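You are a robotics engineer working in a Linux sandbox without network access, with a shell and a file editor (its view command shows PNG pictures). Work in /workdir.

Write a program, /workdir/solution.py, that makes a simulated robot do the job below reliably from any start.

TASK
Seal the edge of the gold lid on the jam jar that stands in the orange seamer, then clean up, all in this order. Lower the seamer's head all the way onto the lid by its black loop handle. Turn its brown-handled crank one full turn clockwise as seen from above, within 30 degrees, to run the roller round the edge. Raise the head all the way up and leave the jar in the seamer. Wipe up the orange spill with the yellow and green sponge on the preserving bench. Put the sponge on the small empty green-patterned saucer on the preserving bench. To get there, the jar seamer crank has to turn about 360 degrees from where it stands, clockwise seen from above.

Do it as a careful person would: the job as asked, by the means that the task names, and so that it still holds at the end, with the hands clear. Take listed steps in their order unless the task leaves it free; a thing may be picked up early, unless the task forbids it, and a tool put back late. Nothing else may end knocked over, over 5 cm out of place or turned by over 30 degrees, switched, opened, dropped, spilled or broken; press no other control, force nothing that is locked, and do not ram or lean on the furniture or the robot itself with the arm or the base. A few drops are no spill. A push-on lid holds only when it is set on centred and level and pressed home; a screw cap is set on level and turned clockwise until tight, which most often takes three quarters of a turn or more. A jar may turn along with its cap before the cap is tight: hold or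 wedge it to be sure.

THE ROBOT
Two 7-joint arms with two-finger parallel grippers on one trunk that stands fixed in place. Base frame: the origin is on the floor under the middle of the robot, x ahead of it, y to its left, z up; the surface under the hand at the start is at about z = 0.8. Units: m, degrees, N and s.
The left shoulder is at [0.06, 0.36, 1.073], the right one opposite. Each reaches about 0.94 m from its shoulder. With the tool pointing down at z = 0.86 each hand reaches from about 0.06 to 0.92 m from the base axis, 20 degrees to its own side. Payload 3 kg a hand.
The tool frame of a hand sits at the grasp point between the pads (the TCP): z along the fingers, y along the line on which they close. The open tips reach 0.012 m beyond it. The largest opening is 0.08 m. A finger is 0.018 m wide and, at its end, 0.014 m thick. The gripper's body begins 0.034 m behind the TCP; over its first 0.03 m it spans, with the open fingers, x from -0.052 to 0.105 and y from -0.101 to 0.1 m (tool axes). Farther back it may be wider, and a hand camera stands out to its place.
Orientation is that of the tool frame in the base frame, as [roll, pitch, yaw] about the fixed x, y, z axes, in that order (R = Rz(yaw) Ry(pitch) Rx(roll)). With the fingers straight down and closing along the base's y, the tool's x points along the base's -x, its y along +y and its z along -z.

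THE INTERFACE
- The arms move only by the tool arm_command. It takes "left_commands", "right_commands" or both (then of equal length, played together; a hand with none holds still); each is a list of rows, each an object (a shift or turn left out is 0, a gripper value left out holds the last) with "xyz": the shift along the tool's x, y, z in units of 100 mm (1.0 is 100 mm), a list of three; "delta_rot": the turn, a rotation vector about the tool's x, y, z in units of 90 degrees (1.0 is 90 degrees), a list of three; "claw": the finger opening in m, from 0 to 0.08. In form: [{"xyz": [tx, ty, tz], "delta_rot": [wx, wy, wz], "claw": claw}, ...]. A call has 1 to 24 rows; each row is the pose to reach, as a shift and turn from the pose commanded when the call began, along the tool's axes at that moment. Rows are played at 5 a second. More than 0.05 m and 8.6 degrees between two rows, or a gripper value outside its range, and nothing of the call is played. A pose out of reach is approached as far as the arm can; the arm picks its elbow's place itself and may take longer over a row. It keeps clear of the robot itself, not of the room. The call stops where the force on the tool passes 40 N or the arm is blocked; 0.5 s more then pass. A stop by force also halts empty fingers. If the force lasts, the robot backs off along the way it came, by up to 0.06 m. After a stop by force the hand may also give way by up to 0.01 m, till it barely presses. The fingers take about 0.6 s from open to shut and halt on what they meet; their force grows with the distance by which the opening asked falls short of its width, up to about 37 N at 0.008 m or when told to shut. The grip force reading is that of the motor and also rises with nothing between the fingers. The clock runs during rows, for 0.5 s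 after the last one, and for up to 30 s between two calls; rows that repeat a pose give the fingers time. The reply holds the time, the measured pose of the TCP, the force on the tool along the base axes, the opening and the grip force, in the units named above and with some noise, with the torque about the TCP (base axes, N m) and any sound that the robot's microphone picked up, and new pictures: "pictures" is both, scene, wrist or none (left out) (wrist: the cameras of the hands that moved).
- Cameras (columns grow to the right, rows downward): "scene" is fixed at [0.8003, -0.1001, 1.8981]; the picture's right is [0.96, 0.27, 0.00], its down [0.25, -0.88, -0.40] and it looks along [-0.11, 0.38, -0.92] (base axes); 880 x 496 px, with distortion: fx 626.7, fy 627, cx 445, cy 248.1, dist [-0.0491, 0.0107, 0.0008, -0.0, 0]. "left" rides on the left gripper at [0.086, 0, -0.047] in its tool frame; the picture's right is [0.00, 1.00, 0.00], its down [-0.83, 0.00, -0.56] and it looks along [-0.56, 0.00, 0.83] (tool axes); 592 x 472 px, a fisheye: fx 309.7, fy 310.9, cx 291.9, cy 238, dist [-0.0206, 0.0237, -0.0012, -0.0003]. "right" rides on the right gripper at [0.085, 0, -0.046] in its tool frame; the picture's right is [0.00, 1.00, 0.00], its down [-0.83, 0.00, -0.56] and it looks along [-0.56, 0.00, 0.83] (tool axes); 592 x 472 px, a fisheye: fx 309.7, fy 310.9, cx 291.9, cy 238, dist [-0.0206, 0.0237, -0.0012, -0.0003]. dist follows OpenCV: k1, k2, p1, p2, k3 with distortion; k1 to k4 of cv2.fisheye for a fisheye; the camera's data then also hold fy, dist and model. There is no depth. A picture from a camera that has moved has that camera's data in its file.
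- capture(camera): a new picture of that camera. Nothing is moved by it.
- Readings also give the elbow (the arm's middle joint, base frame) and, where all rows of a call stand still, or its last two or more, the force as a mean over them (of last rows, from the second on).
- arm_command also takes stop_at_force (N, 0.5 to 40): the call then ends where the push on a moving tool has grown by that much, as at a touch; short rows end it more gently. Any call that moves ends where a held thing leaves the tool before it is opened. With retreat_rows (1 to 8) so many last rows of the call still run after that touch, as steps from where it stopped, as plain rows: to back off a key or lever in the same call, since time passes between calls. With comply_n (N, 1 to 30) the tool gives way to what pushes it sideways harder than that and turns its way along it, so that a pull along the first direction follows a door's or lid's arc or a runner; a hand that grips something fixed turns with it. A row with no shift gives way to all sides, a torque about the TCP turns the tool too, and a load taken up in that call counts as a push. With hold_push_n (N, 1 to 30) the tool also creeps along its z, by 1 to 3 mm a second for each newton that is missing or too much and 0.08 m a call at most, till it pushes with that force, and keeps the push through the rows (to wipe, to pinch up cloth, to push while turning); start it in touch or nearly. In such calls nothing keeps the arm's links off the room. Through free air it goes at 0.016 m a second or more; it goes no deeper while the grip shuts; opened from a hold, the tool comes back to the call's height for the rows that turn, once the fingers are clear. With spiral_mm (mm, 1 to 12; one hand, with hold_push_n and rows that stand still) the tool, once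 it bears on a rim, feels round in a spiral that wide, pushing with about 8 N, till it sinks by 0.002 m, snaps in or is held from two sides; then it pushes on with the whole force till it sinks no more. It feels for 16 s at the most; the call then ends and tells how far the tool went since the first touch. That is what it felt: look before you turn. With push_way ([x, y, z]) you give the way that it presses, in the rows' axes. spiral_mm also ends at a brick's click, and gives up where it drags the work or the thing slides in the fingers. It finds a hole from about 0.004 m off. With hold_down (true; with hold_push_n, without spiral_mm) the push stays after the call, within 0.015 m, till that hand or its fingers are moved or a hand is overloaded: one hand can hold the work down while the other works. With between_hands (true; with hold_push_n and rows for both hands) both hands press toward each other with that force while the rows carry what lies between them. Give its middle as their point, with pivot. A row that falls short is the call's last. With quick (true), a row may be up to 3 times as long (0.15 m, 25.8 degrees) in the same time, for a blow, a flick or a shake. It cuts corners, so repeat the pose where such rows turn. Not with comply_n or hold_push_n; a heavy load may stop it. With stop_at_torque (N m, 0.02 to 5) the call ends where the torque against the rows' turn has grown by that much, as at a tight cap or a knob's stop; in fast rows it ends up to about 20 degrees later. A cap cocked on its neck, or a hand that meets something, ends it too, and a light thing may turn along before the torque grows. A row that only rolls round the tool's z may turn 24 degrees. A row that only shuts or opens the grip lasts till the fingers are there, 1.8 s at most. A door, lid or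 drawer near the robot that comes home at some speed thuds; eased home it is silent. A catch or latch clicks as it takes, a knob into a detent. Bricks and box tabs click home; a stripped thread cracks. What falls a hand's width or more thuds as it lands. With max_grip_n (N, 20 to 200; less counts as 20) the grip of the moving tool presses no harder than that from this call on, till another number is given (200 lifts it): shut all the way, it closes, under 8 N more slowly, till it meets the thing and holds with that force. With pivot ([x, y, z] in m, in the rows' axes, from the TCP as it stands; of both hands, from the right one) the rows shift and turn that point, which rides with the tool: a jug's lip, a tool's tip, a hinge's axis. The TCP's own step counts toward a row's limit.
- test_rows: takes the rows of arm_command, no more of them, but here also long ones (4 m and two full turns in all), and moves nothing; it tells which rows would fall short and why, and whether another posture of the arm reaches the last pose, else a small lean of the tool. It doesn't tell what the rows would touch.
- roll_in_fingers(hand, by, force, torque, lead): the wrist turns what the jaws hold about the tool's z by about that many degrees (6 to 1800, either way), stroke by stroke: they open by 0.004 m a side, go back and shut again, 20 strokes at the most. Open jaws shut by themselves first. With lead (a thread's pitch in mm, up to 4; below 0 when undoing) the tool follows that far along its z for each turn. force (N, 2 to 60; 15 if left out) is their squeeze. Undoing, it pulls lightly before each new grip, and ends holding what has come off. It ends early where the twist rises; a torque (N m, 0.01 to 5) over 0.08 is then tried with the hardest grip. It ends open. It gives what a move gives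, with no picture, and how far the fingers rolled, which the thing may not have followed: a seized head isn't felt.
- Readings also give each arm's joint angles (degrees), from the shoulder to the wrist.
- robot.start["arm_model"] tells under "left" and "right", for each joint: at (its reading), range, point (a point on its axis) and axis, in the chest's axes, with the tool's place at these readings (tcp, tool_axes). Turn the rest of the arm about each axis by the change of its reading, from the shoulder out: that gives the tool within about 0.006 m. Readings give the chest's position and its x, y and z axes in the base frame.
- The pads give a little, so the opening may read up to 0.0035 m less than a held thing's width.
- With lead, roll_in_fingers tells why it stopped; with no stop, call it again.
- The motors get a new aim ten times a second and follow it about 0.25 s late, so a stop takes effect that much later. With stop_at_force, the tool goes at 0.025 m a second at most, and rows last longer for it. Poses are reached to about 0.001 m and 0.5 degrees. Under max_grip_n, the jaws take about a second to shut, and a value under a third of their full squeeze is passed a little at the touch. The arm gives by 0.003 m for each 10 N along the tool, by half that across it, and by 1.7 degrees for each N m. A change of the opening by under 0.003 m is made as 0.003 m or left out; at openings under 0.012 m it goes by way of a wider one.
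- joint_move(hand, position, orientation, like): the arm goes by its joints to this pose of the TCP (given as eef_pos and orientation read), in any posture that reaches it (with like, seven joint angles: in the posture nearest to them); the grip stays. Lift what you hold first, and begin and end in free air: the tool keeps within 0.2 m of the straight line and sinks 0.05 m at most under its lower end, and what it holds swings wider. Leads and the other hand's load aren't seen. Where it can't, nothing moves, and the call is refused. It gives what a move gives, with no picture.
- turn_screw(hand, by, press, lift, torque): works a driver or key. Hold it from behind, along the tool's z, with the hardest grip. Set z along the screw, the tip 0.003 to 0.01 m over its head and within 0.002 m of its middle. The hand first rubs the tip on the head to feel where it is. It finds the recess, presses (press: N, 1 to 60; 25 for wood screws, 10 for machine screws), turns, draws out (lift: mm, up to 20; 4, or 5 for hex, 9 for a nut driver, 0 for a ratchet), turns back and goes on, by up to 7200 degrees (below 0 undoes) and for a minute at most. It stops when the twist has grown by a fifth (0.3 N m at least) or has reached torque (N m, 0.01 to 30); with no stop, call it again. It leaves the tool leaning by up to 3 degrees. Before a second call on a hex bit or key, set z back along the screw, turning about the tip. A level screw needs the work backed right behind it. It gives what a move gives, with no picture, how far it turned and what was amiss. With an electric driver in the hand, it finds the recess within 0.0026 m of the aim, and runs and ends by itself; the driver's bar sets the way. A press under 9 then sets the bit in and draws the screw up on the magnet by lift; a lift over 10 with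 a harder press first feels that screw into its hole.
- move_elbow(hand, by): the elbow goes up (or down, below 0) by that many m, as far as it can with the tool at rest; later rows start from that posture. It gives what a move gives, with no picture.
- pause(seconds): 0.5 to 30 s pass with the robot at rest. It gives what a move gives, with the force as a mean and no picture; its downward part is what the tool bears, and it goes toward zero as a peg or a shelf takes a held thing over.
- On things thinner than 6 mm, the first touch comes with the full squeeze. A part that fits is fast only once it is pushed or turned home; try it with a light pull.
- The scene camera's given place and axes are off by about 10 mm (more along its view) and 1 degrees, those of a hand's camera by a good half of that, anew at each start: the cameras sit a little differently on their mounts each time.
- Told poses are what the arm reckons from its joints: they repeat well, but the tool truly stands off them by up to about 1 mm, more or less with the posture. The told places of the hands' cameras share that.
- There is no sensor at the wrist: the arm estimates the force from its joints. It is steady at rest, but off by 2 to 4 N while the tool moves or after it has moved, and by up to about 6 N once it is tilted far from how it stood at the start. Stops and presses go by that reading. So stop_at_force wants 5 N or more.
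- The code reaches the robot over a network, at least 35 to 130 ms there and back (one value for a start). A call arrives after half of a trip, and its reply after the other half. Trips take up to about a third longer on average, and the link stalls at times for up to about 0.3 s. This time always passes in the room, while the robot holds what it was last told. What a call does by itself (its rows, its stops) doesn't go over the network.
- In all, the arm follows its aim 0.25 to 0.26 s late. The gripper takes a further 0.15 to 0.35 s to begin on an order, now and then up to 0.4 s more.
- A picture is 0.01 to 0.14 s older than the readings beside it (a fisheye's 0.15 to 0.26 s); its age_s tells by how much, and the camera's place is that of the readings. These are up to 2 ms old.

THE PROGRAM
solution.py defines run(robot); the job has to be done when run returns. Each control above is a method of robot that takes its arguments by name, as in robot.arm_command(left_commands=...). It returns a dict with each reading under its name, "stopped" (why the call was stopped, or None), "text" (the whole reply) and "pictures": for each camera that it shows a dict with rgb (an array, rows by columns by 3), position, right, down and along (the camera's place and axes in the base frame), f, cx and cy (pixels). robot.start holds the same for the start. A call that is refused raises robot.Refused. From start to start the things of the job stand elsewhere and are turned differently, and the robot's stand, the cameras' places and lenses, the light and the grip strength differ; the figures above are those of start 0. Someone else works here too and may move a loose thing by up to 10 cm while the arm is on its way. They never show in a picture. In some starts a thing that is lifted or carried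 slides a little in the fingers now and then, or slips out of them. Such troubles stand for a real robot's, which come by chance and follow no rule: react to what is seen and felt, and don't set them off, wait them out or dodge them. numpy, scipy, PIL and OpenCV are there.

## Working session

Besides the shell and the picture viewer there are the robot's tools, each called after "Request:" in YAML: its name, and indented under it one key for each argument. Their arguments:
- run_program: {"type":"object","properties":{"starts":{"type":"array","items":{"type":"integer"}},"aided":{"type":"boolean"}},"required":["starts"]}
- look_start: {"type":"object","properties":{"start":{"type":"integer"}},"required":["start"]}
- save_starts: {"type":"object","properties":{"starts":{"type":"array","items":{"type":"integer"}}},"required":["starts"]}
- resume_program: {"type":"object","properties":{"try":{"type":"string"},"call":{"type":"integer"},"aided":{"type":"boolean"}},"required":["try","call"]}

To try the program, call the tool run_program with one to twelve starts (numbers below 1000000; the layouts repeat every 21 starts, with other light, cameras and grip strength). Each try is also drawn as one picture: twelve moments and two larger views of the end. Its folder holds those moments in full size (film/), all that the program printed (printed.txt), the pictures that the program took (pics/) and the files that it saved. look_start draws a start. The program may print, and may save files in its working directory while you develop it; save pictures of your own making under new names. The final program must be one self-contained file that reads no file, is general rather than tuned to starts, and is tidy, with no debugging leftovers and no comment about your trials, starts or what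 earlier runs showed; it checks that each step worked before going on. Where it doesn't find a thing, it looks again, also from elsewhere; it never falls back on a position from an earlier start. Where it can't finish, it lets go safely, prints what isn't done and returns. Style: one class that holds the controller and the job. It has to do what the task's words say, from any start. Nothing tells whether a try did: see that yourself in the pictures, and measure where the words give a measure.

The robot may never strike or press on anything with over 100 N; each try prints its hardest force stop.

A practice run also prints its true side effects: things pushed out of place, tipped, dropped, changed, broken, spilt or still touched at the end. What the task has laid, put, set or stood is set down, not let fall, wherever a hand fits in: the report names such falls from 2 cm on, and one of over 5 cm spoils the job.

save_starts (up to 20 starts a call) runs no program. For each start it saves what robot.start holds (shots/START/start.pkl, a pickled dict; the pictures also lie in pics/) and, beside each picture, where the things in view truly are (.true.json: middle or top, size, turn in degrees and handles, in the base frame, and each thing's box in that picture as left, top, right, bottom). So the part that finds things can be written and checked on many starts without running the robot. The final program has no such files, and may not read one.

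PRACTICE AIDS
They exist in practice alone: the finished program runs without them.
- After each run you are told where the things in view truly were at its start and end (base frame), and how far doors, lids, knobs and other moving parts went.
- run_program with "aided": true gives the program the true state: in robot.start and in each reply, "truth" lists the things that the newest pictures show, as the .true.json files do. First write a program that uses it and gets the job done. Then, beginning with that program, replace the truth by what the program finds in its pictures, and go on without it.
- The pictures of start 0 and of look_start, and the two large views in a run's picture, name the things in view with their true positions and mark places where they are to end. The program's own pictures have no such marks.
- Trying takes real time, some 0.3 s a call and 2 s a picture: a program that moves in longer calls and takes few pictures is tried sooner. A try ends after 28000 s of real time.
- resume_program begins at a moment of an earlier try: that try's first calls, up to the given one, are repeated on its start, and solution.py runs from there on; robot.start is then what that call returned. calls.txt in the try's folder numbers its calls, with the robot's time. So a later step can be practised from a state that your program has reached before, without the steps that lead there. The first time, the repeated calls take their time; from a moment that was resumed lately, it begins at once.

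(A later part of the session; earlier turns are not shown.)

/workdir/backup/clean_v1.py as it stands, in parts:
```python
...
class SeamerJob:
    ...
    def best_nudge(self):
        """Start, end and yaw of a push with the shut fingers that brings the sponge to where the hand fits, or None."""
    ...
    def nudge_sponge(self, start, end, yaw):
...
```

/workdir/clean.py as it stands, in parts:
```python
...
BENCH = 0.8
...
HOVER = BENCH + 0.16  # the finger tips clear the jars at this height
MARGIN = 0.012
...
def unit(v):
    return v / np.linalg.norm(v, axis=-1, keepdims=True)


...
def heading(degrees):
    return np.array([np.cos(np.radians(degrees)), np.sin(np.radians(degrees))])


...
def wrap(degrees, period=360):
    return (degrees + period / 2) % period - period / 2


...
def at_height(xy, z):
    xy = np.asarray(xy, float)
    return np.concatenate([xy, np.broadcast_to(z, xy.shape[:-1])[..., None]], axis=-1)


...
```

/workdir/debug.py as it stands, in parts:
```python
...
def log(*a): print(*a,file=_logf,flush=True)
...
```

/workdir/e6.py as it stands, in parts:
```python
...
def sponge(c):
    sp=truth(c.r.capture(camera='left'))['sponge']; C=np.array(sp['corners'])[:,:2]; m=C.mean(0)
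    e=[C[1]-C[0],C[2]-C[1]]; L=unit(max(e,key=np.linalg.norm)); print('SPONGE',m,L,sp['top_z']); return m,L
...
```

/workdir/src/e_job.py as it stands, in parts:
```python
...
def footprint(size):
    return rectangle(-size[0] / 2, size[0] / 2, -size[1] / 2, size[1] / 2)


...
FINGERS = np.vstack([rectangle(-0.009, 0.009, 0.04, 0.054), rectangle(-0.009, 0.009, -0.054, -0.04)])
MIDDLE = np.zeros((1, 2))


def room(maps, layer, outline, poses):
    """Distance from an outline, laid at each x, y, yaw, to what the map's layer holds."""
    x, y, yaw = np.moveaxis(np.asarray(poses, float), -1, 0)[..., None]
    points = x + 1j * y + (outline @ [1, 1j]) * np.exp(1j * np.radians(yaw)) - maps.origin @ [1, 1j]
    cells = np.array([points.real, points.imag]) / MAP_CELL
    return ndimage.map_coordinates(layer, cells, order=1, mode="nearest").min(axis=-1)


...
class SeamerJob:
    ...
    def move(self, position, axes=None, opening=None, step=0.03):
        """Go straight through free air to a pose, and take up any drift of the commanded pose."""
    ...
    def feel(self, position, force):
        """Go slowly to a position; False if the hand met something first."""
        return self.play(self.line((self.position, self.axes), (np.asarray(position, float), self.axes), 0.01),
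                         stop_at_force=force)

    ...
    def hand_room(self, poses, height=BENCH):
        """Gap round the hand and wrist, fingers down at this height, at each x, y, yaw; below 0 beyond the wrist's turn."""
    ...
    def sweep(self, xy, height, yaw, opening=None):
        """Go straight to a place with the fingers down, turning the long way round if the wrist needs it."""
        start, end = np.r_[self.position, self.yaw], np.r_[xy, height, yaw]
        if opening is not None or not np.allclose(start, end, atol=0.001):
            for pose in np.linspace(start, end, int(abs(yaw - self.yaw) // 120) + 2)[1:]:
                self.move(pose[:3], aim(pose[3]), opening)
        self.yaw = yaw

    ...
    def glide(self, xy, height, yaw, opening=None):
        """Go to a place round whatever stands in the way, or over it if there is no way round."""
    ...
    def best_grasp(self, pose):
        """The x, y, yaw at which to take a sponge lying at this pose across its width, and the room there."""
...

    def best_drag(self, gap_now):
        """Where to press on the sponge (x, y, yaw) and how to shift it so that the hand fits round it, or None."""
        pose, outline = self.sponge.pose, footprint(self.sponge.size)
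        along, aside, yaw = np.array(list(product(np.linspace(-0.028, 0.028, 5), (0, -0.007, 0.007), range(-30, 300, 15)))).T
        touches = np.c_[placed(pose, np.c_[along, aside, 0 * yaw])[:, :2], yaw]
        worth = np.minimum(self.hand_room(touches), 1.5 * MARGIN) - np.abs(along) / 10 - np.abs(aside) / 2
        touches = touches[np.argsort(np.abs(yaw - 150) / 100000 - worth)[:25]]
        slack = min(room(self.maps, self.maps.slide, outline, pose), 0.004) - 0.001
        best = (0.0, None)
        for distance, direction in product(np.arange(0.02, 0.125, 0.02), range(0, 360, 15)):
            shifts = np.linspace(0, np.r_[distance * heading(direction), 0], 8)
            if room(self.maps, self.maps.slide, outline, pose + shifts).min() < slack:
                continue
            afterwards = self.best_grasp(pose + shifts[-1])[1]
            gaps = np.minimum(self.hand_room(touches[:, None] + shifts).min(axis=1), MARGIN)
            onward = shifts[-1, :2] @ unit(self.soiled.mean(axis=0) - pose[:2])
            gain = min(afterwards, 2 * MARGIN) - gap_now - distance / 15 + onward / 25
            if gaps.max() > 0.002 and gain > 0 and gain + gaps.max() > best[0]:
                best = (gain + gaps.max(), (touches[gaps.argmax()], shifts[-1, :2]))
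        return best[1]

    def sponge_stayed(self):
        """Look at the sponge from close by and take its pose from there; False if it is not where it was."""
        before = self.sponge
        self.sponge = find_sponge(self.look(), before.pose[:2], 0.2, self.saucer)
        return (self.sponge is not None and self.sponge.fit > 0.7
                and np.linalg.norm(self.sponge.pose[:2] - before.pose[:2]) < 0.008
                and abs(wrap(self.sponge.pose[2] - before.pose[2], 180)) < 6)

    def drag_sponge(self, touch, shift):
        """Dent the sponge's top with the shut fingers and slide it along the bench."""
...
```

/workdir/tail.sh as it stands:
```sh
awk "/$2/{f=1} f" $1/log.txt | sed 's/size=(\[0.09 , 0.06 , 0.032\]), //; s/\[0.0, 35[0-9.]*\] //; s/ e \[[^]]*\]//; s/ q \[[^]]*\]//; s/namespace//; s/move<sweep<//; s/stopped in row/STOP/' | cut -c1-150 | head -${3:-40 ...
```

```bash
cd /workdir && sed -n 420,570p src/e_job.py
```

```text
            gain = min(afterwards, 2 * MARGIN) - gap_now - distance / 15 + onward / 25
            if gaps.max() > 0.002 and gain > 0 and gain + gaps.max() > best[0]:
                best = (gain + gaps.max(), (touches[gaps.argmax()], shifts[-1, :2]))
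        return best[1]

    def sponge_stayed(self):
        """Look at the sponge from close by and take its pose from there; False if it is not where it was."""
        before = self.sponge
        self.sponge = find_sponge(self.look(), before.pose[:2], 0.2, self.saucer)
        return (self.sponge is not None and self.sponge.fit > 0.7
                and np.linalg.norm(self.sponge.pose[:2] - before.pose[:2]) < 0.008
                and abs(wrap(self.sponge.pose[2] - before.pose[2], 180)) < 6)

    def drag_sponge(self, touch, shift):
        """Dent the sponge's top with the shut fingers and slide it along the bench."""
        self.glide(touch[:2], HOVER, touch[2], opening=0.0)
        if not self.sponge_stayed():
            return
        top = BENCH + self.sponge.base + self.sponge.size[2]
        if self.feel(at_height(touch[:2], top + 0.02), 6):
            self.feel(at_height(touch[:2], top + 0.003), 12)
            self.feel(self.position + np.r_[shift, 0], 14)
            self.sponge.pose[:2] += self.position[:2] - touch[:2]
        self.sweep(self.position[:2], HOVER, self.yaw)

    def holds_sponge(self):
        return 0.012 < self.opening() < 0.066

    def grasp_sponge(self, grasp):
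        """Come down round the sponge, looking on the way whether it still lies there, shut the hand and lift it."""
        planned = self.sponge.pose
        self.glide(grasp[:2], HOVER, grasp[2], opening=0.08)
        if not self.sponge_stayed():
            return
        xy = grasp[:2] + self.sponge.pose[:2] - planned[:2]
        height = BENCH + self.sponge.base + self.sponge.size[2] - FINGER_DEPTH
        self.sweep(xy, HOVER, self.yaw)
        if self.feel(at_height(xy, height + 0.055), 6) and self.sponge_stayed():
            self.feel(at_height(xy, height), 6)
            if self.measured()[0][2] < height + 0.004:
                self.grip(0.0, 20)
                self.carrying = self.holds_sponge()
        if self.carrying:
            self.grip_height = self.measured()[0][2] - self.sponge.base
            self.lead = (self.sponge.pose[:2] - xy) @ heading(self.yaw)
            self.sweep(xy, self.grip_height + CARRY, self.yaw)
        else:
            self.sweep(self.position[:2], HOVER, self.yaw, opening=0.08)

    def pick_sponge(self):
        """Take the sponge, first sliding it clear if the hand does not fit round it; False if it must be sought anew."""
        for _ in range(6):
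            if self.sponge is None or self.carrying:
                break
            grasp, gap = self.best_grasp(self.sponge.pose)
            drag = self.best_drag(gap) if gap < MARGIN else None
            if drag:
                self.drag_sponge(*drag)
            elif gap > 0.002:
                self.grasp_sponge(grasp)
            else:
                raise RuntimeError("the hand does not fit round the sponge")
        return self.carrying and self.holds_sponge()

    def plan_wipe(self):
        """Yaw and zigzag of the sponge's middle that cover the spill and keep off the saucer and the seamer."""
        shape, centre, options = footprint(self.sponge.size), self.spill.mean(axis=0), []
        for yaw in np.arange(0, 270, 15) + bearing(centre - SHOULDER):
            along, across = heading(yaw), heading(yaw + 90)
            u, v = (self.spill - centre) @ along, (self.spill - centre) @ across
            spare = max((np.ptp(u) + 0.03 - SPONGE[0]) / 2, 0.005)
            lanes = (u.min() + u.max()) / 2 + np.linspace(-spare, spare, 2 + int(spare / 0.03))
            ends = []
            for edge, way in ((v.min(), -1), (v.max(), 1)):
                for beyond in np.arange(0.02, -0.021, -0.005):
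                    poses = [[*(centre + lane * along + (edge + way * beyond) * across), yaw] for lane in lanes]
                    gap = np.minimum(room(self.maps, self.maps.slide, shape, poses), self.hand_room(poses) - MARGIN).min()
                    if gap > 0.005:
                        break
                ends.append((edge + way * beyond, beyond + 2 * min(gap - 0.005, 0)))
            (first, one), (last, other) = ends
            path = [centre + lane * along + end * across for lane in lanes for end in (first, last, first)]
            options.append((min(one, other) + (one + other) / 4 - spare / 2 - abs(yaw - self.yaw) / 20000, yaw, path))
        return max(options, key=lambda option: option[0])[1:]

    def wipe(self):
        """Rub the sponge over the spill until a look shows none of it; False if the sponge is lost."""
        for _ in range(3):
            yaw, path = self.plan_wipe()
            self.glide(path[0], self.grip_height + CARRY, yaw)
            if not self.holds_sponge() or self.feel(at_height(path[0], BENCH + 0.013), 6):
                return False
            for corner in path[1:]:
                goal = (at_height(corner, self.position[2]), self.axes)
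                going = self.play(self.line((self.position, self.axes), goal, 0.01), hold_push_n=6)
                self.position = at_height(self.position[:2], self.measured()[0][2])
                if not going:
                    break
            self.sweep(self.position[:2], self.grip_height + CARRY, yaw)
            if not self.holds_sponge():
                return False
            centre = self.soiled.mean(axis=0)
            self.glide(centre - 0.062 * heading(yaw), self.grip_height + CARRY, yaw)
            self.see_spill([self.look()], centre)
            if not self.holds_sponge() or self.spill is None:
                break
        return self.holds_sponge()

    def put_on_saucer(self):
        """Bring the sponge over the saucer's middle, seen afresh from there; False if the saucer is gone."""
        for _ in range(3):
            yaws = np.arange(0, 270, 15) + bearing(self.saucer - SHOULDER)
            yaw = max(yaws, key=lambda y: min(self.hand_room([*self.saucer, y]), 0.04) - abs(y - 135) / 20000)
            self.glide(self.saucer - self.lead * heading(yaw), self.grip_height + CARRY, yaw)
            seen = find_saucer(self.look(), self.saucer, 0.14)
            if seen is None or not self.holds_sponge():
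                return False
            moved, self.saucer = np.linalg.norm(seen - self.saucer), seen
            if moved < 0.004:
                break
        return True

    def release_sponge(self):
        if self.opening() > 0.002:
            self.feel(at_height(self.position[:2], BENCH + 0.018), 5)
        self.carrying = False
        self.grip(0.075)
        self.sweep(self.position[:2], max(HOVER, self.position[2]), self.yaw)

    def clean_up(self):
        self.face_bench()
        for _ in range(8):
            self.survey()
            if self.spill is None and np.linalg.norm(self.sponge.pose[:2] - self.saucer) < 0.018:
                return
            if self.pick_sponge() and (self.spill is None or self.wipe()):
                if not self.put_on_saucer() and self.holds_sponge():
                    self.glide(self.soiled.mean(axis=0), self.grip_height + CARRY, self.yaw)
            if self.carrying:
                self.release_sponge()
        raise RuntimeError("some spill is left" if self.spill is not None else "the sponge is not on the saucer")


def run(robot):
    SeamerJob(robot).run()
```

```bash
cd /workdir && grep -n "def best_nudge" -A 75 backup/clean_v1.py; cat mc.py; cat debug.py; cat build.sh; cat scan.py
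```

```text
831:    def best_nudge(self):
832-        """Start, end and yaw of a push with the shut fingers that brings the sponge to where the hand fits, or None."""
833-        pose, size = self.sponge.pose, self.sponge.size
834-        shape, options = footprint(size), []
835-        at_rest = room(self.maps, self.maps.slide, shape, pose)
836-        for side, distance in product(range(4), np.arange(0.03, 0.131, 0.01)):
837-            way = heading(pose[2] + 90 * side)
838-            goal = pose + np.r_[distance * way, 0]
839-            if room(self.maps, self.maps.slide, shape, np.linspace(pose, goal, 12)[4:]) < min(at_rest, 0.004):
840-                continue
841-            if room(self.maps, self.maps.slide, shape, goal) < 0.002:
842-                continue
843-            afterwards = self.best_grasp(goal)[1]
844-            touch = pose[:2] - (size[side % 2] / 2 + 0.019) * way
845-            start, end = touch - 0.012 * way, touch + distance * way
846-            for askew in (-90, 90, -65, 65, -115, 115):
847-                for yaw in headings_at(touch, pose[2] + 90 * side + askew):
848-                    gap = min(self.hand_room(np.linspace([*start, yaw], [*end, yaw], 12), BENCH), afterwards - 0.006)
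849-                    cost = distance / 20 + abs(abs(askew) - 90) / 6000 + 0.006 * (side % 2)
850-                    options.append((min(gap, 1.5 * MARGIN) - cost, gap, start, end, yaw))
851-        options = [option for option in options if option[1] > 0.004]
852-        return max(options, key=lambda option: option[0])[2:] if options else None
853-
854-    def sponge_stayed(self):
855-        """Look at the sponge from close by and take its pose from there; False if it is not where it was."""
856-        before = self.sponge
857-        self.sponge = find_sponge(self.look(), before.pose[:2], 0.2)
858-        return (self.sponge is not None and self.sponge.fit > 0.7
859-                and np.linalg.norm(self.sponge.pose[:2] - before.pose[:2]) < 0.008
860-                and abs(wrap(self.sponge.pose[2] - before.pose[2], 180)) < 6)
861-
862-    def nudge_sponge(self, start, end, yaw):
863-        self.glide(start, HOVER, yaw, opening=0.0)
864-        if not self.sponge_stayed():
865-            return
866-        if self.feel(at_height(start, BENCH + 0.019), 6):
867-            self.feel(at_height(end, BENCH + 0.019), 8)
868-            self.sponge.pose[:2] += (np.linalg.norm(end - start) - 0.012) * unit(end - start)
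869-            self.move(self.position - np.r_[0.006 * unit(end - start), 0])
870-        self.sweep(self.position[:2], HOVER, yaw)
871-
872-    def holds_sponge(self):
873-        return 0.006 < self.opening() < 0.066
874-
875-    def pick_sponge(self):
876-        """Take the sponge, first pushing it clear if the hand does not fit beside it; False if it must be sought anew."""
877-        for _ in range(6):
878-            if self.sponge is None:
879-                return False
880-            grasp, gap = self.best_grasp(self.sponge.pose)
881-            nudge = self.best_nudge() if gap < MARGIN else None
882-            if nudge:
883-                self.nudge_sponge(*nudge)
884-                continue
885-            if gap <= 0.002:
886-                raise RuntimeError("the hand does not fit round the sponge")
887-            self.glide(grasp[:2], HOVER, grasp[2], opening=0.08)
888-            if not self.sponge_stayed():
889-                continue
890-            on_saucer = np.linalg.norm(self.sponge.pose[:2] - self.saucer) < SAUCER_RADIUS
891-            height = BENCH + self.sponge.size[2] - FINGER_DEPTH + 0.007 * on_saucer
892-            seen = self.sponge.pose
893-            grasp[:2] += seen[:2] - grasp[:2] - heading(seen[2]) * np.clip(heading(seen[2]) @ (seen[:2] - grasp[:2]), -0.01, 0.01)
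894-            self.sweep(grasp[:2], HOVER, grasp[2])
895-            if self.feel(at_height(grasp[:2], height + 0.055), 6) and self.sponge_stayed():
896-                self.feel(at_height(grasp[:2], height), 6)
897-                if self.measured()[0][2] < height + 0.006:
898-                    self.grip(0.0, 20)
899-                    self.carrying = self.holds_sponge()
900-            if self.carrying:
901-                self.grip_height = self.measured()[0][2] - 0.007 * on_saucer
902-                self.sweep(grasp[:2], self.grip_height + CARRY, grasp[2])
903-                return self.holds_sponge()
904-            self.grip(0.08)
905-            self.sweep(self.position[:2], HOVER, grasp[2])
906-        return False
import sys,copy,os
exec(open('tmap.py').read().split("if __name__")[0])
class Fake(SeamerJob):
    def move(s,position,axes=None,opening=None,step=0): s.position=np.array(position,float)
    def sweep(s,xy,height,yaw,opening=None):
        s.trace.append((np.r_[s.position,s.yaw],np.r_[xy,height,yaw],s.carrying)); s.position=np.r_[xy,height]; s.yaw=yaw
    def feel(s,position,force):
        s.trace.append((np.r_[s.position,s.yaw],np.r_[position,s.yaw],s.carrying)); s.position=np.array(position,float); return not s.carrying
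    def measured(s,hand='left'): return s.position,None
    def grip(s,o,force=None): s.w=max(o,0.024); return s.w
    def opening(s): return s.w
    def sponge_stayed(s): return True
    def drag_sponge(s,*a): s.nudges+=1; SeamerJob.drag_sponge(s,*a)
def trial(j0,pose,saucer=None):
    j=Fake.__new__(Fake); j.__dict__=dict(j0.__dict__); j.sponge=copy.deepcopy(j0.sponge); j.sponge.pose=np.array(pose); j.sponge.base=0
    j.position=placed(j.seamer,[-0.32,0.04,0.36]); j.yaw=190.; j.trace=[]; j.carrying=False; j.nudges=0; j.w=.08
    try:
        if not j.pick_sponge(): return 'nopick',j
        yaw,path=j.plan_wipe(); j.glide(path[0],j.grip_height+CARRY,yaw)
    except RuntimeError as e: return str(e),j
    jar=placed(j.seamer,[-.28,.15,0])[:2]; j.clear=9
    for a,b,c in j.trace:
        for q in np.linspace(a,b,30):
            if q[2]<.95: j.clear=min(j.clear,np.linalg.norm(placed(q[[0,1,3]],at_height(HAND,0.))[:,:2]-jar,axis=1).min()-.044)
    j.press=min(np.linalg.norm(placed(q[[0,1,3]],at_height(HAND,0.))[:,:2]-j.seamer[:2]-[0,.27],axis=1).min() for a,b,c in j.trace for q in np.linspace(a,b,20))
    high=any(c and b[2]>.9 for a,b,c in j.trace)
    return ('high' if high else 'ok')+str(j.nudges),j
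def load():
    if os.path.exists('v/jobs.pkl'): 
        out={}
        for k,dct in pickle.load(open('v/jobs.pkl','rb')).items():
            j=SeamerJob.__new__(SeamerJob); j.__dict__=dct; out[k]=j
        return out
    out={d:job_from(d,[12,13,14])[0] for d in sorted(glob.glob('runs/01[356]_*'))}
    pickle.dump({k:j.__dict__ for k,j in out.items()},open('v/jobs.pkl','wb')); return out
def one(a):
    d,seed=a; j0=J[d]; rng=np.random.default_rng(seed)
    for _ in range(200):
        pose=j0.sponge.pose+np.r_[rng.uniform(.03,.1)*heading(rng.uniform(0,360)),rng.uniform(-30,30)]
        if room(j0.maps,j0.maps.slide,footprint(SPONGE),pose)>0.003: break
    t=time.time(); r,j=trial(j0,pose); return d,pose,r,pose-j0.seamer,getattr(j,'clear',9),getattr(j,'press',9)
if __name__=='__main__':
    J=load()
    for d,j0 in J.items():
        r,j=trial(j0,j0.sponge.pose); print(d[9:],r,round(j.clear,3),round(j.press,3),end=' | ')
    from multiprocessing import Pool
    from collections import Counter
    with Pool() as p: R=p.map(one,[(d,1000*i+k) for i,d in enumerate(J) for k in range(int(sys.argv[1]))])
    print(Counter(r[2] for r in R)); pickle.dump(R,open('v/mc.pkl','wb'))
    j=J['runs/016_start3']; ex=[]
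    print('clear',np.sort([r[4] for r in R])[:12].round(4),'press',np.sort([r[5] for r in R])[:20].round(3))
    for d,pose,r,rel,_,_ in R:
        if not r.startswith('ok'): ex.append((np.c_[np.linspace(-.015,.015,8),np.zeros(8)],rel+j.seamer,(255,0,0) if r.startswith('high') else (0,0,255) if 'fit' in r else (0,0,0)))
    cv2.imwrite('v/a.png',cv2.resize(mapimg(j,ex)[100:500,50:550],None,fx=2,fy=2))


# ---- development only
import pickle, sys
_logf=open('log.txt','w')
def log(*a): print(*a,file=_logf,flush=True)
class Spy:
    def __init__(s, robot):
        s.job=None; s.r=robot; s.start=robot.start; s.Refused=robot.Refused; s.n=0; s.k=0; s.last=robot.start
        if robot.start.get('pictures',{}).get('left') is not None: s.dump(robot.start['pictures']['left'],robot.start.get('truth'))
    def dump(s,pic,truth):
        job=getattr(s,'job',None)
        pickle.dump({'pic':pic,'truth':truth,'mount':None if job is None else job.mount,'wood':None if job is None else job.wood,'seamer':None if job is None else job.seamer,'read':{k:v for k,v in s.last.items() if k not in('pictures','truth')}},open('w%02d.pkl'%s.k,'wb')); s.k+=1
    def __getattr__(s,name):
        def call(**kw):
            r=getattr(s.r,name)(**kw); s.n+=1
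            f=sys._getframe(1); st=[]
            while f and f.f_code.co_name!='run': st.append(f.f_code.co_name); f=f.f_back
            where='<'.join(x for x in st if x not in('play','clean_up'))
            if name=='capture': log(s.n,'PIC w%02d'%s.k,where,[(t['name'][:3],t['centre']) for t in r.get('truth') or [] if t['name'] in('sponge','saucer')]); s.dump(r['pictures']['left'],r.get('truth')); return r
            s.last=r
            if name=='pause': return r
            extra=[x[:110] for x in r['text'].split('\n') if not x.startswith(('left_','right_','chest','t:','left joints allow','right joints allow'))]
            log(s.n,where,'t',r['t'],'p',r['left_eef_pos'],'F',r['left_ft_force'],'w',r['left_width'],'e',np.round(r['left_elbow'],2).tolist(),'q',np.round(r['left_joint angles']).astype(int).tolist(),[t['now'] for t in r.get('truth',[]) if 'seamer' in t['name']] or '',extra or '')
            return r
        return call
def traced(f,name):
    def g(*a,**k):
        r=f(*a,**k)
        if name=='find_spill': log('   =',name,[(round(len(p)*.04,1),p.mean(0).round(3).tolist()) for p in r[:4]])
        else: log('   =',name,' '.join(repr(r).replace('array','').replace('np.float64','').replace('np.float32','').split())[:230])
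        return r
    return g
np.set_printoptions(precision=4,suppress=True)
for _n in ('spot_seamer','calibrate','fit_plate','fit_head','fit_knob','find_sponge','find_saucer','find_spill'): globals()[_n]=traced(globals()[_n],_n)
for _n in ('best_drag','route','plan_wipe','wind'): setattr(SeamerJob,_n,traced(getattr(SeamerJob,_n),_n))
def run(robot):
    s=Spy(robot); s.job=SeamerJob(s); s.job.run()
cd /workdir; cat src/[a-e]_*.py > clean.py
if [ "$1" = final ]; then cp clean.py solution.py; else cat clean.py debug.py $1 > solution.py; fi
python -m py_compile solution.py
import sys,re,glob,ast
import numpy as np
for d in sys.argv[1:]:
    L=open(d+'/log.txt').read().split('\n')
    ev=[]; last={}; ez=9; fm=0; wmin=9; cnt={}
    for l in L:
        m=re.match(r'(\d+) PIC (w\d+) (\S+) (\[.*\])',l)
        if m:
            for n,c in ast.literal_eval(m.group(4)):
                if n in last and np.linalg.norm(np.subtract(c,last[n]))>0.004 and not re.search('wipe|put_on',m.group(3)): ev.append(f'{m.group(2)}:{n}{last[n][:2]}>{c[:2]}')
                last[n]=c
            k=m.group(3).split('<')[-1]; cnt[k]=cnt.get(k,0)+1
        m=re.match(r'(\d+) (\S+) t (\S+) p (\[.*?\]) F (\[.*?\]) w (\S+) e (\[.*?\])',l)
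        if m:
            ez=min(ez,ast.literal_eval(m.group(7))[2]); fm=max(fm,np.linalg.norm(ast.literal_eval(m.group(5))))
            if re.search('wipe|put_on',m.group(2)): wmin=min(wmin,float(m.group(6)))
            if 'stopped' in l and 'as much as was asked' not in l: ev.append('STOP '+l[:40]+l[l.index('stopped'):])
            elif 'stopped' in l and not re.search('push_head|feel<wipe|feel<release',l): ev.append('touch@'+m.group(1)+m.group(2)+m.group(4))
            elif 'stopped' not in l and re.search(r"\['",l): ev.append('NOTE '+m.group(1)+l[l.index("['"):])
    print(d[5:],'elbow',ez,'F',round(fm),'w',wmin,' '.join(f'{k[:6]}{v}' for k,v in cnt.items()),ev)
```

```bash
cd /workdir && cat src/c_seamer.py; ls runs | tail -30; sh tail.sh runs/018_start38 'raise_head' 40
```

```text
# ---------------------------------------------------------------- finding the seamer

def spot_seamer(view):
    """Rough pose of the orange plate with its black jar ring, or None."""
    cell = 0.004
    points = grid(np.array([0.75, 0.2]), 0.6, cell)
    plane = at_height(points, BENCH + PLATE_TOP)
    orange, black = (sample(view, image * view.clear, plane) for image in (is_orange(view), is_black(view)))
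    best = (0.0, None)
    for yaw in range(-45, 46, 5):
        x, y = np.moveaxis(grid(0, 0.16, cell) @ about_z(yaw)[:2, :2], 2, 0)
        outside = np.maximum(PLATE[0] - x, np.abs(y) - PLATE[3])
        radius = np.hypot(x, y)
        front = x < 0.06
        parts = (front & (outside < 0) & (radius > 0.065), front & (outside > 0) & (outside < 0.025),
                 (x < 0.01) & (radius > 0.046) & (radius < 0.058))
        plate, around, ring = (cv2.filter2D(image, -1, (part / part.sum()).astype(np.float32))
                               for image, part in zip((orange, orange, black), parts))
        score = (plate - around) * ramp(ring, 0.0, 0.4)
        if score.max() > best[0]:
            best = (score.max(), np.r_[points.reshape(-1, 2)[score.argmax()], yaw])
    return best[1] if best[0] > 0.4 else None


def fit_plate(views, seamer):
    """The seamer's pose that lays the plate's outline on the orange edges, and the contrast along it."""
    return fit_block(views, [is_orange(view) * view.clear for view in views], seamer, PLATE, 0.0, PLATE_TOP)


def rod_contrast(view, image, points, direction, radius):
    """How much more of the image's colour lies just within the outline of a rod than just beside it."""
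    across = unit(np.cross(direction, points - view.position))
    offsets = radius * np.array([-0.7, 0, 0.7, -1.3, 1.3])
    values = sample(view, image, points + offsets[:, None, None] * across)
    return np.mean(values[:3].mean(axis=0) - values[3:].mean(axis=0))


def fit_head(views, seamer):
    """Height of the black loop over the bench, and how clearly it shows."""
    corners = np.array(LOOP)
    flat = np.vstack([np.linspace(a, b, 10)[1:-1] for a, b in zip(corners, corners[1:])])
    direction = at_height(np.repeat(np.diff(corners, axis=0), 8, axis=0), 0.0) @ about_z(seamer[2]).T
    images = [is_black(view) * view.clear for view in views]
    heights = np.arange(HEAD_LOW - 0.02, HEAD_HIGH + 0.02, 0.001)
    scores = [np.mean([rod_contrast(view, image, placed(seamer, at_height(flat, height)), direction, LOOP_RADIUS)
                       for view, image in zip(views, images)]) for height in heights]
    scores = ndimage.gaussian_filter1d(scores, 1.5)
    return heights[scores.argmax()], scores.max()


def is_brown(view):
    return ramp(view.red, 0.0, 0.25) * ramp(view.red - view.yellow, -0.15, 0.05) * ramp(view.light, -0.2, -0.5)


def knob_place(angle):
    """Where the knob stands in the seamer's frame; the angle runs clockwise from the side facing the robot."""
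    return CRANK_RADIUS * heading(180 - angle)


def fit_knob(views, seamer, head):
    """The crank's angle, and how clearly its knob shows."""
    heights = head + np.linspace(*KNOB_SPAN, 14)[1:-1]
    images = [is_brown(view) * view.clear for view in views]
    angles = np.arange(-180.0, 180.0)
    scores = [np.mean([rod_contrast(view, image, placed(seamer, at_height(np.tile(knob_place(angle), (12, 1)), heights)),
                                    UP, KNOB_RADIUS) for view, image in zip(views, images)]) for angle in angles]
    scores = ndimage.gaussian_filter1d(scores, 1.0, mode="wrap")
    return angles[scores.argmax()], scores.max()

014_start20
014_start5
015_start1
015_start13
015_start18
015_start20
015_start4
015_start5
016_start0
016_start10
016_start11
016_start12
016_start14
016_start3
016_start6
016_start7
016_start8
016_start9
017_start0
017_start12
018_start25
018_start28
018_start30
018_start34
018_start36
018_start37
018_start38
018_start39
018_start40
018_start41
117 move<slide_head<raise_head t 209.2 p [0.7404, 0.4324, 1.1487] F [-0.6, -0.5, 1.9] w 0.045 [0.1042, 359.0] 
118 move<face_loop<slide_head<raise_head t 211.3 p [0.8616, 0.4147, 1.0121] F [-1.0, -0.3, 1.0] w 0.045 [0.1042, 359.0] 
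120 PIC w10 look<face_loop<slide_head<raise_head [('spo', [0.555, 0.345, 0.816]), ('sau', [0.65, 0.06, 0.809])]
   = fit_head ((0.17200000000000001), (0.432671))
121 move<slide_head<raise_head t 214.0 p [0.9097, 0.3813, 0.9854] F [-1.2, -0.3, 1.7] w 0.045 [0.1042, 359.0] 
122 feel<slide_head<raise_head t 215.9 p [0.9352, 0.3629, 0.9708] F [-1.5, 0.3, 1.4] w 0.045 [0.1042, 359.0] 
123 grip<slide_head<raise_head t 216.9 p [0.9362, 0.3618, 0.975] F [-2.2, 0.3, -0.1] w 0.021 [0.1041, 359.0] ['stops so far: 1, the hardest at 40 N', 
124 pull_head_up<slide_head<raise_head t 221.7 p [0.9363, 0.3615, 1.0756] F [-6.2, -1.1, -22.4] w 0.0213 [0.0036, 359.0] ['stops so far: 1, the hardes
125 pull_head_up<slide_head<raise_head t 222.6 p [0.9362, 0.3615, 1.0775] F [-6.5, -0.6, -23.8] w 0.0213 [0.0015, 359.0] ['stops so far: 1, the hardes
126 pull_head_up<slide_head<raise_head t 223.6 p [0.9361, 0.3616, 1.0789] F [-6.4, -0.5, -23.4] w 0.0213 [0.0002, 359.0] ['stops so far: 1, the hardes
127 pull_head_up<slide_head<raise_head t 224.5 p [0.9361, 0.3616, 1.0791] F [-5.7, -0.4, -26.1] w 0.0213 [-0.0, 359.0] ['stops so far: 1, the hardest 
128 pull_head_up<slide_head<raise_head t 225.5 p [0.9361, 0.3616, 1.0791] F [-6.1, -0.5, -26.3] w 0.0213 [-0.0, 359.0] ['stops so far: 1, the hardest 
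129 grip<slide_head<raise_head t 227.9 p [0.9354, 0.3617, 1.0799] F [-1.1, -0.9, 0.9] w 0.0447 ['stops so far: 1, the hardest at 40 N']
130 move<slide_head<raise_head t 229.5 p [0.8921, 0.3937, 1.1052] F [-1.0, -0.6, 1.6] w 0.0447 ['stops so far: 1, the hardest at 40 N']
131 move<face_loop<slide_head<raise_head t 230.7 p [0.8617, 0.4148, 1.1216] F [-1.3, -1.2, 0.5] w 0.0447 ['stops so far: 1, the hardest at 40 N']
133 PIC w11 look<face_loop<slide_head<raise_head [('spo', [0.555, 0.345, 0.816]), ('sau', [0.65, 0.06, 0.809])]
   = fit_head ((0.27700000000000014), (0.47818533))
134 move<slide_head<raise_head t 233.6 p [0.7213, 0.4411, 1.1511] F [-0.5, -1.1, 1.8] w 0.0447 ['stops so far: 1, the hardest at 40 N']
135 move<face_bench t 236.7 p [0.6305, 0.4511, 1.1213] F [0.0, -0.7, 0.8] w 0.0795 ['stops so far: 1, the hardest at 40 N']
136 face_bench t 239.6 p [0.63, 0.4516, 1.1198] F [-0.3, 0.0, 0.0] w 0.0795 ['stops so far: 1, the hardest at 40 N']
137 survey t 240.8 p [0.6408, 0.4115, 1.12] F [-0.3, 1.4, 0.5] w 0.0795 ['stops so far: 1, the hardest at 40 N']
139 PIC w12 look<survey [('spo', [0.555, 0.345, 0.816]), ('sau', [0.65, 0.06, 0.809])]
   = find_saucer ([0.6504, 0.0632])
140 survey t 245.4 p [0.6506, 0.2509, 1.0701] F [-1.2, 1.8, 0.7] w 0.0795 ['stops so far: 1, the hardest at 40 N']
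142 PIC w13 look<survey [('spo', [0.555, 0.345, 0.816]), ('sau', [0.65, 0.06, 0.809])]
   = find_saucer ([0.65 , 0.0622])
143 survey t 250.1 p [0.5904, 0.3318, 1.16] F [0.7, -0.1, 1.2] w 0.0795 ['stops so far: 1, the hardest at 40 N']
145 PIC w14 look<survey [('spo', [0.555, 0.345, 0.816]), ('sau', [0.65, 0.06, 0.809])]
   = find_saucer ([0.6503, 0.0615])
   = find_sponge (pose=([0.5551, 0.3458, 3.2576]), base=(0.0), fit=(0.9630799125576877))
   = find_sponge (pose=([ 0.57 , 0.3346, 45.7201]), size=([0.09 , 0.032, 0.06 ]), base=(0.0), fit=(0.6896217264791464))
   = find_sponge (pose=([0.5554, 0.3458, 3.0191]), base=(0.0), fit=(0.9467843631778058))
   = find_spill [(41.2, [0.701, 0.221]), (2.6, [0.956, 0.206]), (1.7, [0.923, 0.204]), (1.3, [0.822, 0.272])]
   = find_spill [(41.0, [0.701, 0.221])]
   = route [([ 0.5451, 0.3452, 183.2576])]
146 glide<grasp_sponge<pick_sponge t 255.4 p [0.5906, 0.3316, 0.9599] F [0.3, 1.0, 0.8] w 0.0795 ['stops so far: 1, the hardest at 40 N']
147 glide<grasp_sponge<pick_sponge t 256.6 p [0.5451, 0.3446, 0.9599] F [0.5, 1.1, 0.8] w 0.0795 ['stops so far: 1, the hardest at 40 N']
149 PIC w15 look<sponge_stayed<grasp_sponge<pick_sponge [('spo', [0.555, 0.345, 0.816]), ('sau', [0.65, 0.06, 0.809])]
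   = find_sponge (pose=([0.5549, 0.3465, 3.1543]), base=(0.0), fit=(0.9419756793274283))
150 feel<grasp_sponge<pick_sponge t 261.6 p [0.5448, 0.3457, 0.8771] F [0.0, 0.1, 1.6] w 0.0795 ['stops so far: 1, the hardest at 40 N']
```

```bash
cd /workdir && python - <<'E'
import glob,re,ast
for d in sorted(glob.glob('runs/01[3-8]_*')):
    try: L=open(d+'/log.txt').read().split('\n')
    except: continue
    out=[]
    for i,l in enumerate(L):
        m=re.match(r'(\d+) feel<slide_head<(\w+) t \S+ p (\[.*?\]) F (\[.*?\])',l)
        if m:
            n=re.match(r'(\d+) grip<slide_head<(\w+) t \S+ p (\[.*?\]) F (\[.*?\]) w (\S+)',L[i+1])
            if n: out.append(f"{m.group(2)[:5]} z{ast.literal_eval(m.group(3))[2]:.4f}>{ast.literal_eval(n.group(3))[2]:.4f} F{n.group(4)} w{n.group(5)}")
    print(d[5:],' | '.join(out))
E
sed -n 1,200p runs/018_start38/calls.txt | sed -n 120,126p | cut -c1-400
```

```text
016_start0 lower z1.0386>1.0382 F[-1.1, 1.3, -0.4] w0.0195 | raise z0.9722>0.9747 F[2.0, -1.1, 3.8] w0.0197
016_start10 lower z1.0365>1.0371 F[-1.7, -0.5, 2.1] w0.0207 | raise z0.9718>0.9750 F[3.8, -0.4, 3.9] w0.0212
016_start11 lower z1.0367>1.0368 F[-3.1, 1.3, 2.5] w0.019 | raise z0.9700>0.9728 F[-1.7, 1.7, 6.0] w0.0198
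016_start12 lower z1.0369>1.0368 F[-2.3, 0.9, -1.6] w0.0199 | raise z0.9715>0.9739 F[-0.4, 0.6, 1.1] w0.0203
016_start14 lower z1.0369>1.0370 F[0.1, -4.3, 5.7] w0.0195 | raise z0.9718>0.9744 F[-0.9, -1.9, 7.9] w0.0191
016_start3 lower z1.0378>1.0378 F[-2.3, -1.2, 1.0] w0.0198 | raise z0.9718>0.9747 F[-0.2, 1.0, 2.1] w0.0201
016_start6 lower z1.0358>1.0363 F[-5.4, -0.7, 0.7] w0.0205 | raise z0.9715>0.9747 F[-0.5, 0.5, 2.7] w0.0207
016_start7 lower z1.0359>1.0361 F[-2.9, 0.8, 2.6] w0.0195 | raise z0.9719>0.9744 F[-0.4, 0.9, 7.8] w0.0204
016_start8 lower z1.0358>1.0364 F[-0.5, 0.0, 2.3] w0.0194 | raise z0.9708>0.9741 F[4.2, -1.4, 8.5] w0.0194
016_start9 lower z1.0368>1.0371 F[-2.4, 1.0, -0.5] w0.0201 | raise z0.9722>0.9756 F[2.0, 1.3, 4.6] w0.0201
017_start0 
017_start12 
018_start25 lower z1.0363>1.0371 F[-4.2, -1.8, 2.6] w0.0205 | raise z0.9726>0.9750 F[-3.4, -1.0, 3.8] w0.0214
018_start28 lower z1.0366>1.0374 F[-3.8, -4.9, -1.0] w0.0202 | raise z0.9731>0.9751 F[-0.9, -3.9, 0.7] w0.02
018_start30 lower z1.0352>1.0357 F[-3.0, 0.4, -0.4] w0.0191 | raise z0.9723>0.9741 F[-2.2, 4.0, 2.6] w0.0194
018_start34 lower z1.0375>1.0372 F[-1.1, -3.0, 1.3] w0.0191 | raise z0.9722>0.9745 F[1.3, -3.6, 5.2] w0.0198
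018_start36 lower z1.0364>1.0371 F[-4.3, -3.4, -0.4] w0.0203 | raise z0.9731>0.9744 F[-2.2, -2.9, 1.8] w0.0203
018_start37 lower z1.0381>1.0383 F[-4.2, -4.1, 4.2] w0.0212 | raise z0.9728>0.9748 F[0.6, -5.4, 6.0] w0.0209
018_start38 lower z1.0369>1.0376 F[-0.4, -0.8, 2.1] w0.021 | raise z0.9708>0.9750 F[-2.2, 0.3, -0.1] w0.021
018_start39 lower z1.0370>1.0369 F[-4.7, -0.6, 1.7] w0.0192 | raise z0.9721>0.9739 F[-1.2, -0.8, 4.9] w0.0187
018_start40 lower z1.0356>1.0359 F[-1.4, -0.2, 0.4] w0.0204 | raise z0.9725>0.9744 F[-0.6, -0.8, 3.9] w0.0201
018_start41 lower z1.0372>1.0375 F[-2.4, -4.0, 4.9] w0.0202 | raise z0.9733>0.9747 F[-4.8, -2.4, 7.7] w0.0197
120 212.4 s capture
121 214.0 s arm_command
122 215.9 s arm_command
123 216.9 s arm_command
124 221.7 s arm_command
125 222.6 s arm_command
126 223.6 s arm_command
```

```bash
cd /workdir && cp clean.py backup/clean_v2_drag.py && python - <<'E'
import re
p='src/e_job.py'; s=open(p).read()
a=s.index('    def best_drag'); b=s.index('    def sponge_stayed')
s=s[:a]+'''    def best_nudge(self, gap_now):
        """Start and end (x, y, yaw) of a push with the shut fingers that makes room round the sponge, or None."""
        pose, size = self.sponge.pose, self.sponge.size
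        slack = min(room(self.maps, self.maps.slide, footprint(size), pose), 0.004) - 0.001
        askew, aside = np.array(list(product(range(-630, 630, 15), (0, -0.008, 0.008)))).T
        best = (0.0, None)
        for side, distance in product(range(4), np.arange(0.02, 0.131, 0.01)):
            direction = pose[2] + 90 * side
            way = np.r_[heading(direction), 0]
            if room(self.maps, self.maps.slide, footprint(size), np.linspace(pose, pose + distance * way, 12)).min() < slack:
                continue
            gain = min(self.best_grasp(pose + distance * way)[1], 2 * MARGIN) - gap_now - distance / 20
            touches = np.c_[pose[:2] + np.outer(aside, heading(direction + 90)), direction + askew]
            touches -= np.outer(size[side % 2] / 2 + np.abs(heading(askew).T) @ TIPS, way)
            pushes = np.linspace(touches - 0.012 * way, touches + distance * way, 12)
            gaps = np.minimum(self.hand_room(pushes), room(self.maps, self.maps.slide, MIDDLE, pushes) - TIPS[1]).min(axis=0)
            worth = np.minimum(gaps, 1.5 * MARGIN) - np.abs(wrap(askew, 90)) / 6000 - np.abs(aside) / 2
            pick = np.where(gaps > 0.003, worth, -1).argmax()
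            if gaps[pick] > 0.003 and gain > 0 and gain + worth[pick] > best[0]:
                best = (gain + worth[pick], pushes[[0, -1], pick])
        return best[1]

'''+s[b:]
a=s.index('    def drag_sponge'); b=s.index('    def holds_sponge')
s=s[:a]+'''    def nudge_sponge(self, start, end):
        """Come down beside the sponge with the fingers shut and push it along the bench."""
        self.glide(start[:2], HOVER, start[2], opening=0.0)
        if not self.sponge_stayed():
            return
        way, height = unit(end[:2] - start[:2]), BENCH + self.sponge.base + 0.019
        if self.feel(at_height(start[:2], height), 6):
            self.feel(at_height(end[:2], height), 8)
            self.sponge.pose[:2] += self.position[:2] - start[:2] - 0.012 * way
            self.move(at_height(self.position[:2] - 0.006 * way, height))
        self.sweep(self.position[:2], HOVER, self.yaw)

'''+s[b:]
s=s.replace('''            drag = self.best_drag(gap) if gap < MARGIN else None
            if drag:
                self.drag_sponge(*drag)
''','''            nudge = self.best_nudge(gap) if gap < MARGIN else None
            if nudge is not None:
                self.nudge_sponge(*nudge)
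''')
s=s.replace("first sliding it clear","first pushing it clear")
s=s.replace("MIDDLE = np.zeros((1, 2))\n","MIDDLE = np.zeros((1, 2))\nTIPS = np.array([0.009, 0.014])  # half the size of the shut fingers\n")
open(p,'w').write(s)
s=open('debug.py').read().replace('best_drag','best_nudge'); open('debug.py','w').write(s)
s=open('mc.py').read().replace('drag_sponge','nudge_sponge'); open('mc.py','w').write(s)
E
sh build.sh; cat tmap.py; time python mc.py 20
```

```text
import sys,pickle
exec(open('dev.py').read())
def job_from(d,ks):
    ws=[pickle.load(open(f'{d}/w{k:02d}.pkl','rb')) for k in ks]
    j=SeamerJob.__new__(SeamerJob)
    j.mount,j.wood,j.seamer=ws[0]['mount'],ws[0]['wood'],ws[0]['seamer']; j.crank=358.; j.soiled=None
    views=[lv(f'{d}/w{k:02d}.pkl',j.mount,j.wood) for k in ks]
    middle=placed(j.seamer,[-0.2,0.05,0])[:2]
    j.sponge=max(filter(None,[find_sponge(v,middle,.45,np.zeros(2)) for v in views]),key=lambda s:s.fit)
    j.saucer=np.median([c for c in [find_saucer(v,middle,.45) for v in views] if c is not None],axis=0)
    j.maps=map_bench(views,j.seamer,j.saucer)
    j.see_spill(views,middle)
    return j,views
def mapimg(j,extra=()):
    m=j.maps
    im=np.full(m.low.shape+(3,),235,np.uint8)
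    im[m.slide<=0]=(190,190,190); im[m.low<=0]=(60,120,240); im[m.high<=0]=(0,0,160)
    S=2
    im=cv2.resize(im,None,fx=S,fy=S,interpolation=cv2.INTER_NEAREST)
    def px(p): return np.round(((np.atleast_2d(p)-m.origin)/MAP_CELL+.5)*S).astype(np.int32)[:,::-1]
    def shape(sh,pose,col):
        pts=placed(pose,at_height(sh,0.))[:,:2]
        for q in px(pts): cv2.circle(im,tuple(int(v) for v in q),1,col,-1)
    shape(footprint(j.sponge.size),j.sponge.pose,(0,160,0))
    for sh,pose,col in extra: shape(sh,pose,col)
    return im[::-1,::-1].copy()
if __name__=='__main__':
    ims=[]
    for d in sys.argv[1:]:
        j,views=job_from(d,[12,13,14])
        g,gap=j.best_grasp(j.sponge.pose); print(d,g,gap,room(j.maps,j.maps.slide,footprint(j.sponge.size),j.sponge.pose))
        t=time.time(); n=j.best_nudge(); print('  nudge',n,time.time()-t)
        ex=[(0.044*heading(np.arange(0,360,10.)).T,np.r_[placed(j.seamer,[-.28,.15,0])[:2],0],(0,0,0))]
        if n: ex+=[(HAND,np.r_[n[0],n[2]],(255,100,0)),(HAND,np.r_[n[1],n[2]],(200,0,200))]
        else: ex+=[(HAND,g,(200,0,200))]
        ims.append(mapimg(j,ex))
    cv2.imwrite('v/a.png',np.vstack([np.hstack(ims[:2]),np.hstack(ims[2:4])]))
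start2 ok0 0.028 0.318 | start1 ok1 0.02 0.187 | start13 ok1 0.01 0.18 | start18 ok1 0.019 0.079 | start20 ok1 0.024 0.036 | start4 ok1 0.02 0.076 | start5 ok0 0.039 0.328 | start0 ok0 0.027 0.244 | start10 ok0 0.069 0.331 | start11 ok0 0.015 0.246 | start12 ok0 0.042 0.238 | start14 ok1 0.018 0.2 | start3 ok0 0.03 0.256 | start6 ok0 0.033 0.318 | start7 ok0 0.022 0.056 | start8 ok0 0.031 0.331 | start9 ok1 0.018 0.074 | Counter({'ok0': 234, 'ok1': 78, 'the hand does not fit round the sponge': 27, 'ok2': 1})
clear [0.0007 0.001  0.002  0.0026 0.0031 0.0042 0.0043 0.0046 0.0055 0.0058 0.0061 0.0064] press [0.001 0.016 0.021 0.035 0.037 0.037 0.037 0.037 0.037 0.041 0.043 0.045 0.045 0.047 0.047 0.047 0.047 0.048 0.048 0.048]
real	0m44.065s
user	1m12.172s
sys	0m2.481s
```

```bash
cd /workdir && python - <<'E'
import glob,re,ast
for d in sorted(glob.glob('runs/01[68]_*')):
    L=open(d+'/log.txt').read().split('\n')
    out=[]
    for i,l in enumerate(L):
        m=re.match(r'(\d+) grip<slide_head<(\w+) t \S+ p (\[.*?\]) F (\[.*?\]) w (0.04\S+)',l)
        if m:
            n=re.search(r' p (\[.*?\]) F (\[.*?\])',L[i-1])
            h=[x for x in L[i:i+8] if 'fit_head' in x][0]
            out.append(f"{m.group(2)[:5]} felt{ast.literal_eval(n.group(1))[2]-.8:.4f} F{n.group(2)} seen {h[16:22]}")
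    print(d[5:],' | '.join(out))
E
```

```text
016_start0 lower felt0.1743 F[-3.7, -1.0, 2.3] seen 0.1730 | raise felt0.2788 F[-2.2, -4.3, -25.5] seen 0.2780
016_start10 lower felt0.1751 F[-6.7, -2.6, 3.4] seen 0.1720 | raise felt0.2794 F[-2.3, -1.3, -28.3] seen 0.2760
016_start11 lower felt0.1733 F[-3.8, -0.8, 4.6] seen 0.1730 | raise felt0.2772 F[-3.9, -1.8, -25.5] seen 0.2760
016_start12 lower felt0.1737 F[-9.5, 0.2, -0.5] seen 0.1730 | raise felt0.2780 F[-4.7, 0.3, -28.2] seen 0.2770
016_start14 lower felt0.1740 F[-0.2, -4.0, 5.7] seen 0.1720 | raise felt0.2784 F[-3.8, -6.3, -21.3] seen 0.2770
016_start3 lower felt0.1746 F[-8.9, -0.4, -0.2] seen 0.1730 | raise felt0.2789 F[-5.4, 0.8, -24.7] seen 0.2780
016_start6 lower felt0.1748 F[-9.1, 0.0, 2.7] seen 0.1720 | raise felt0.2790 F[-3.1, -1.6, -23.0] seen 0.2770
016_start7 lower felt0.1736 F[-6.4, -0.8, 4.2] seen 0.1720 | raise felt0.2785 F[-6.7, 0.2, -23.4] seen 0.2770
016_start8 lower felt0.1739 F[-1.5, -1.2, 3.2] seen 0.1720 | raise felt0.2783 F[1.4, -0.5, -19.7] seen 0.2760
016_start9 lower felt0.1749 F[-0.6, 0.4, 2.1] seen 0.1730 | raise felt0.2799 F[0.4, 2.0, -18.6] seen 0.2770
018_start25 lower felt0.1739 F[-9.8, -2.7, 2.0] seen 0.1730 | raise felt0.2791 F[-4.6, -3.8, -24.2] seen 0.2770
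018_start28 lower felt0.1748 F[-2.7, -4.9, 0.9] seen 0.1730 | raise felt0.2791 F[-4.8, -6.2, -29.1] seen 0.2770
018_start30 lower felt0.1732 F[-1.3, 0.8, 1.2] seen 0.171) | raise felt0.2782 F[-2.5, 0.5, -23.7] seen 0.2760
018_start34 lower felt0.1740 F[-2.3, -4.8, 2.7] seen 0.1730 | raise felt0.2789 F[-3.5, -4.0, -24.1] seen 0.2770
018_start36 lower felt0.1742 F[-9.2, -4.7, -1.1] seen 0.1720 | raise felt0.2785 F[-10.2, -3.5, -25.9] seen 0.2770
018_start37 lower felt0.1758 F[-5.7, -5.1, 4.5] seen 0.1740 | raise felt0.2790 F[-4.6, -5.6, -17.4] seen 0.2780
018_start38 lower felt0.1752 F[-2.8, -1.9, 3.6] seen 0.1730 | raise felt0.2791 F[-6.1, -0.5, -26.3] seen 0.2770
018_start39 lower felt0.1743 F[-3.6, -1.3, 2.5] seen 0.1720 | raise felt0.2780 F[-7.1, -0.9, -20.6] seen 0.2760
018_start40 lower felt0.1740 F[-4.5, -0.5, 1.5] seen 0.1720 | raise felt0.2787 F[-4.8, -0.9, -26.7] seen 0.2770
018_start41 lower felt0.1743 F[-4.4, -2.9, 6.6] seen 0.1730 | raise felt0.2785 F[-3.3, -2.9, -18.4] seen 0.2770
```

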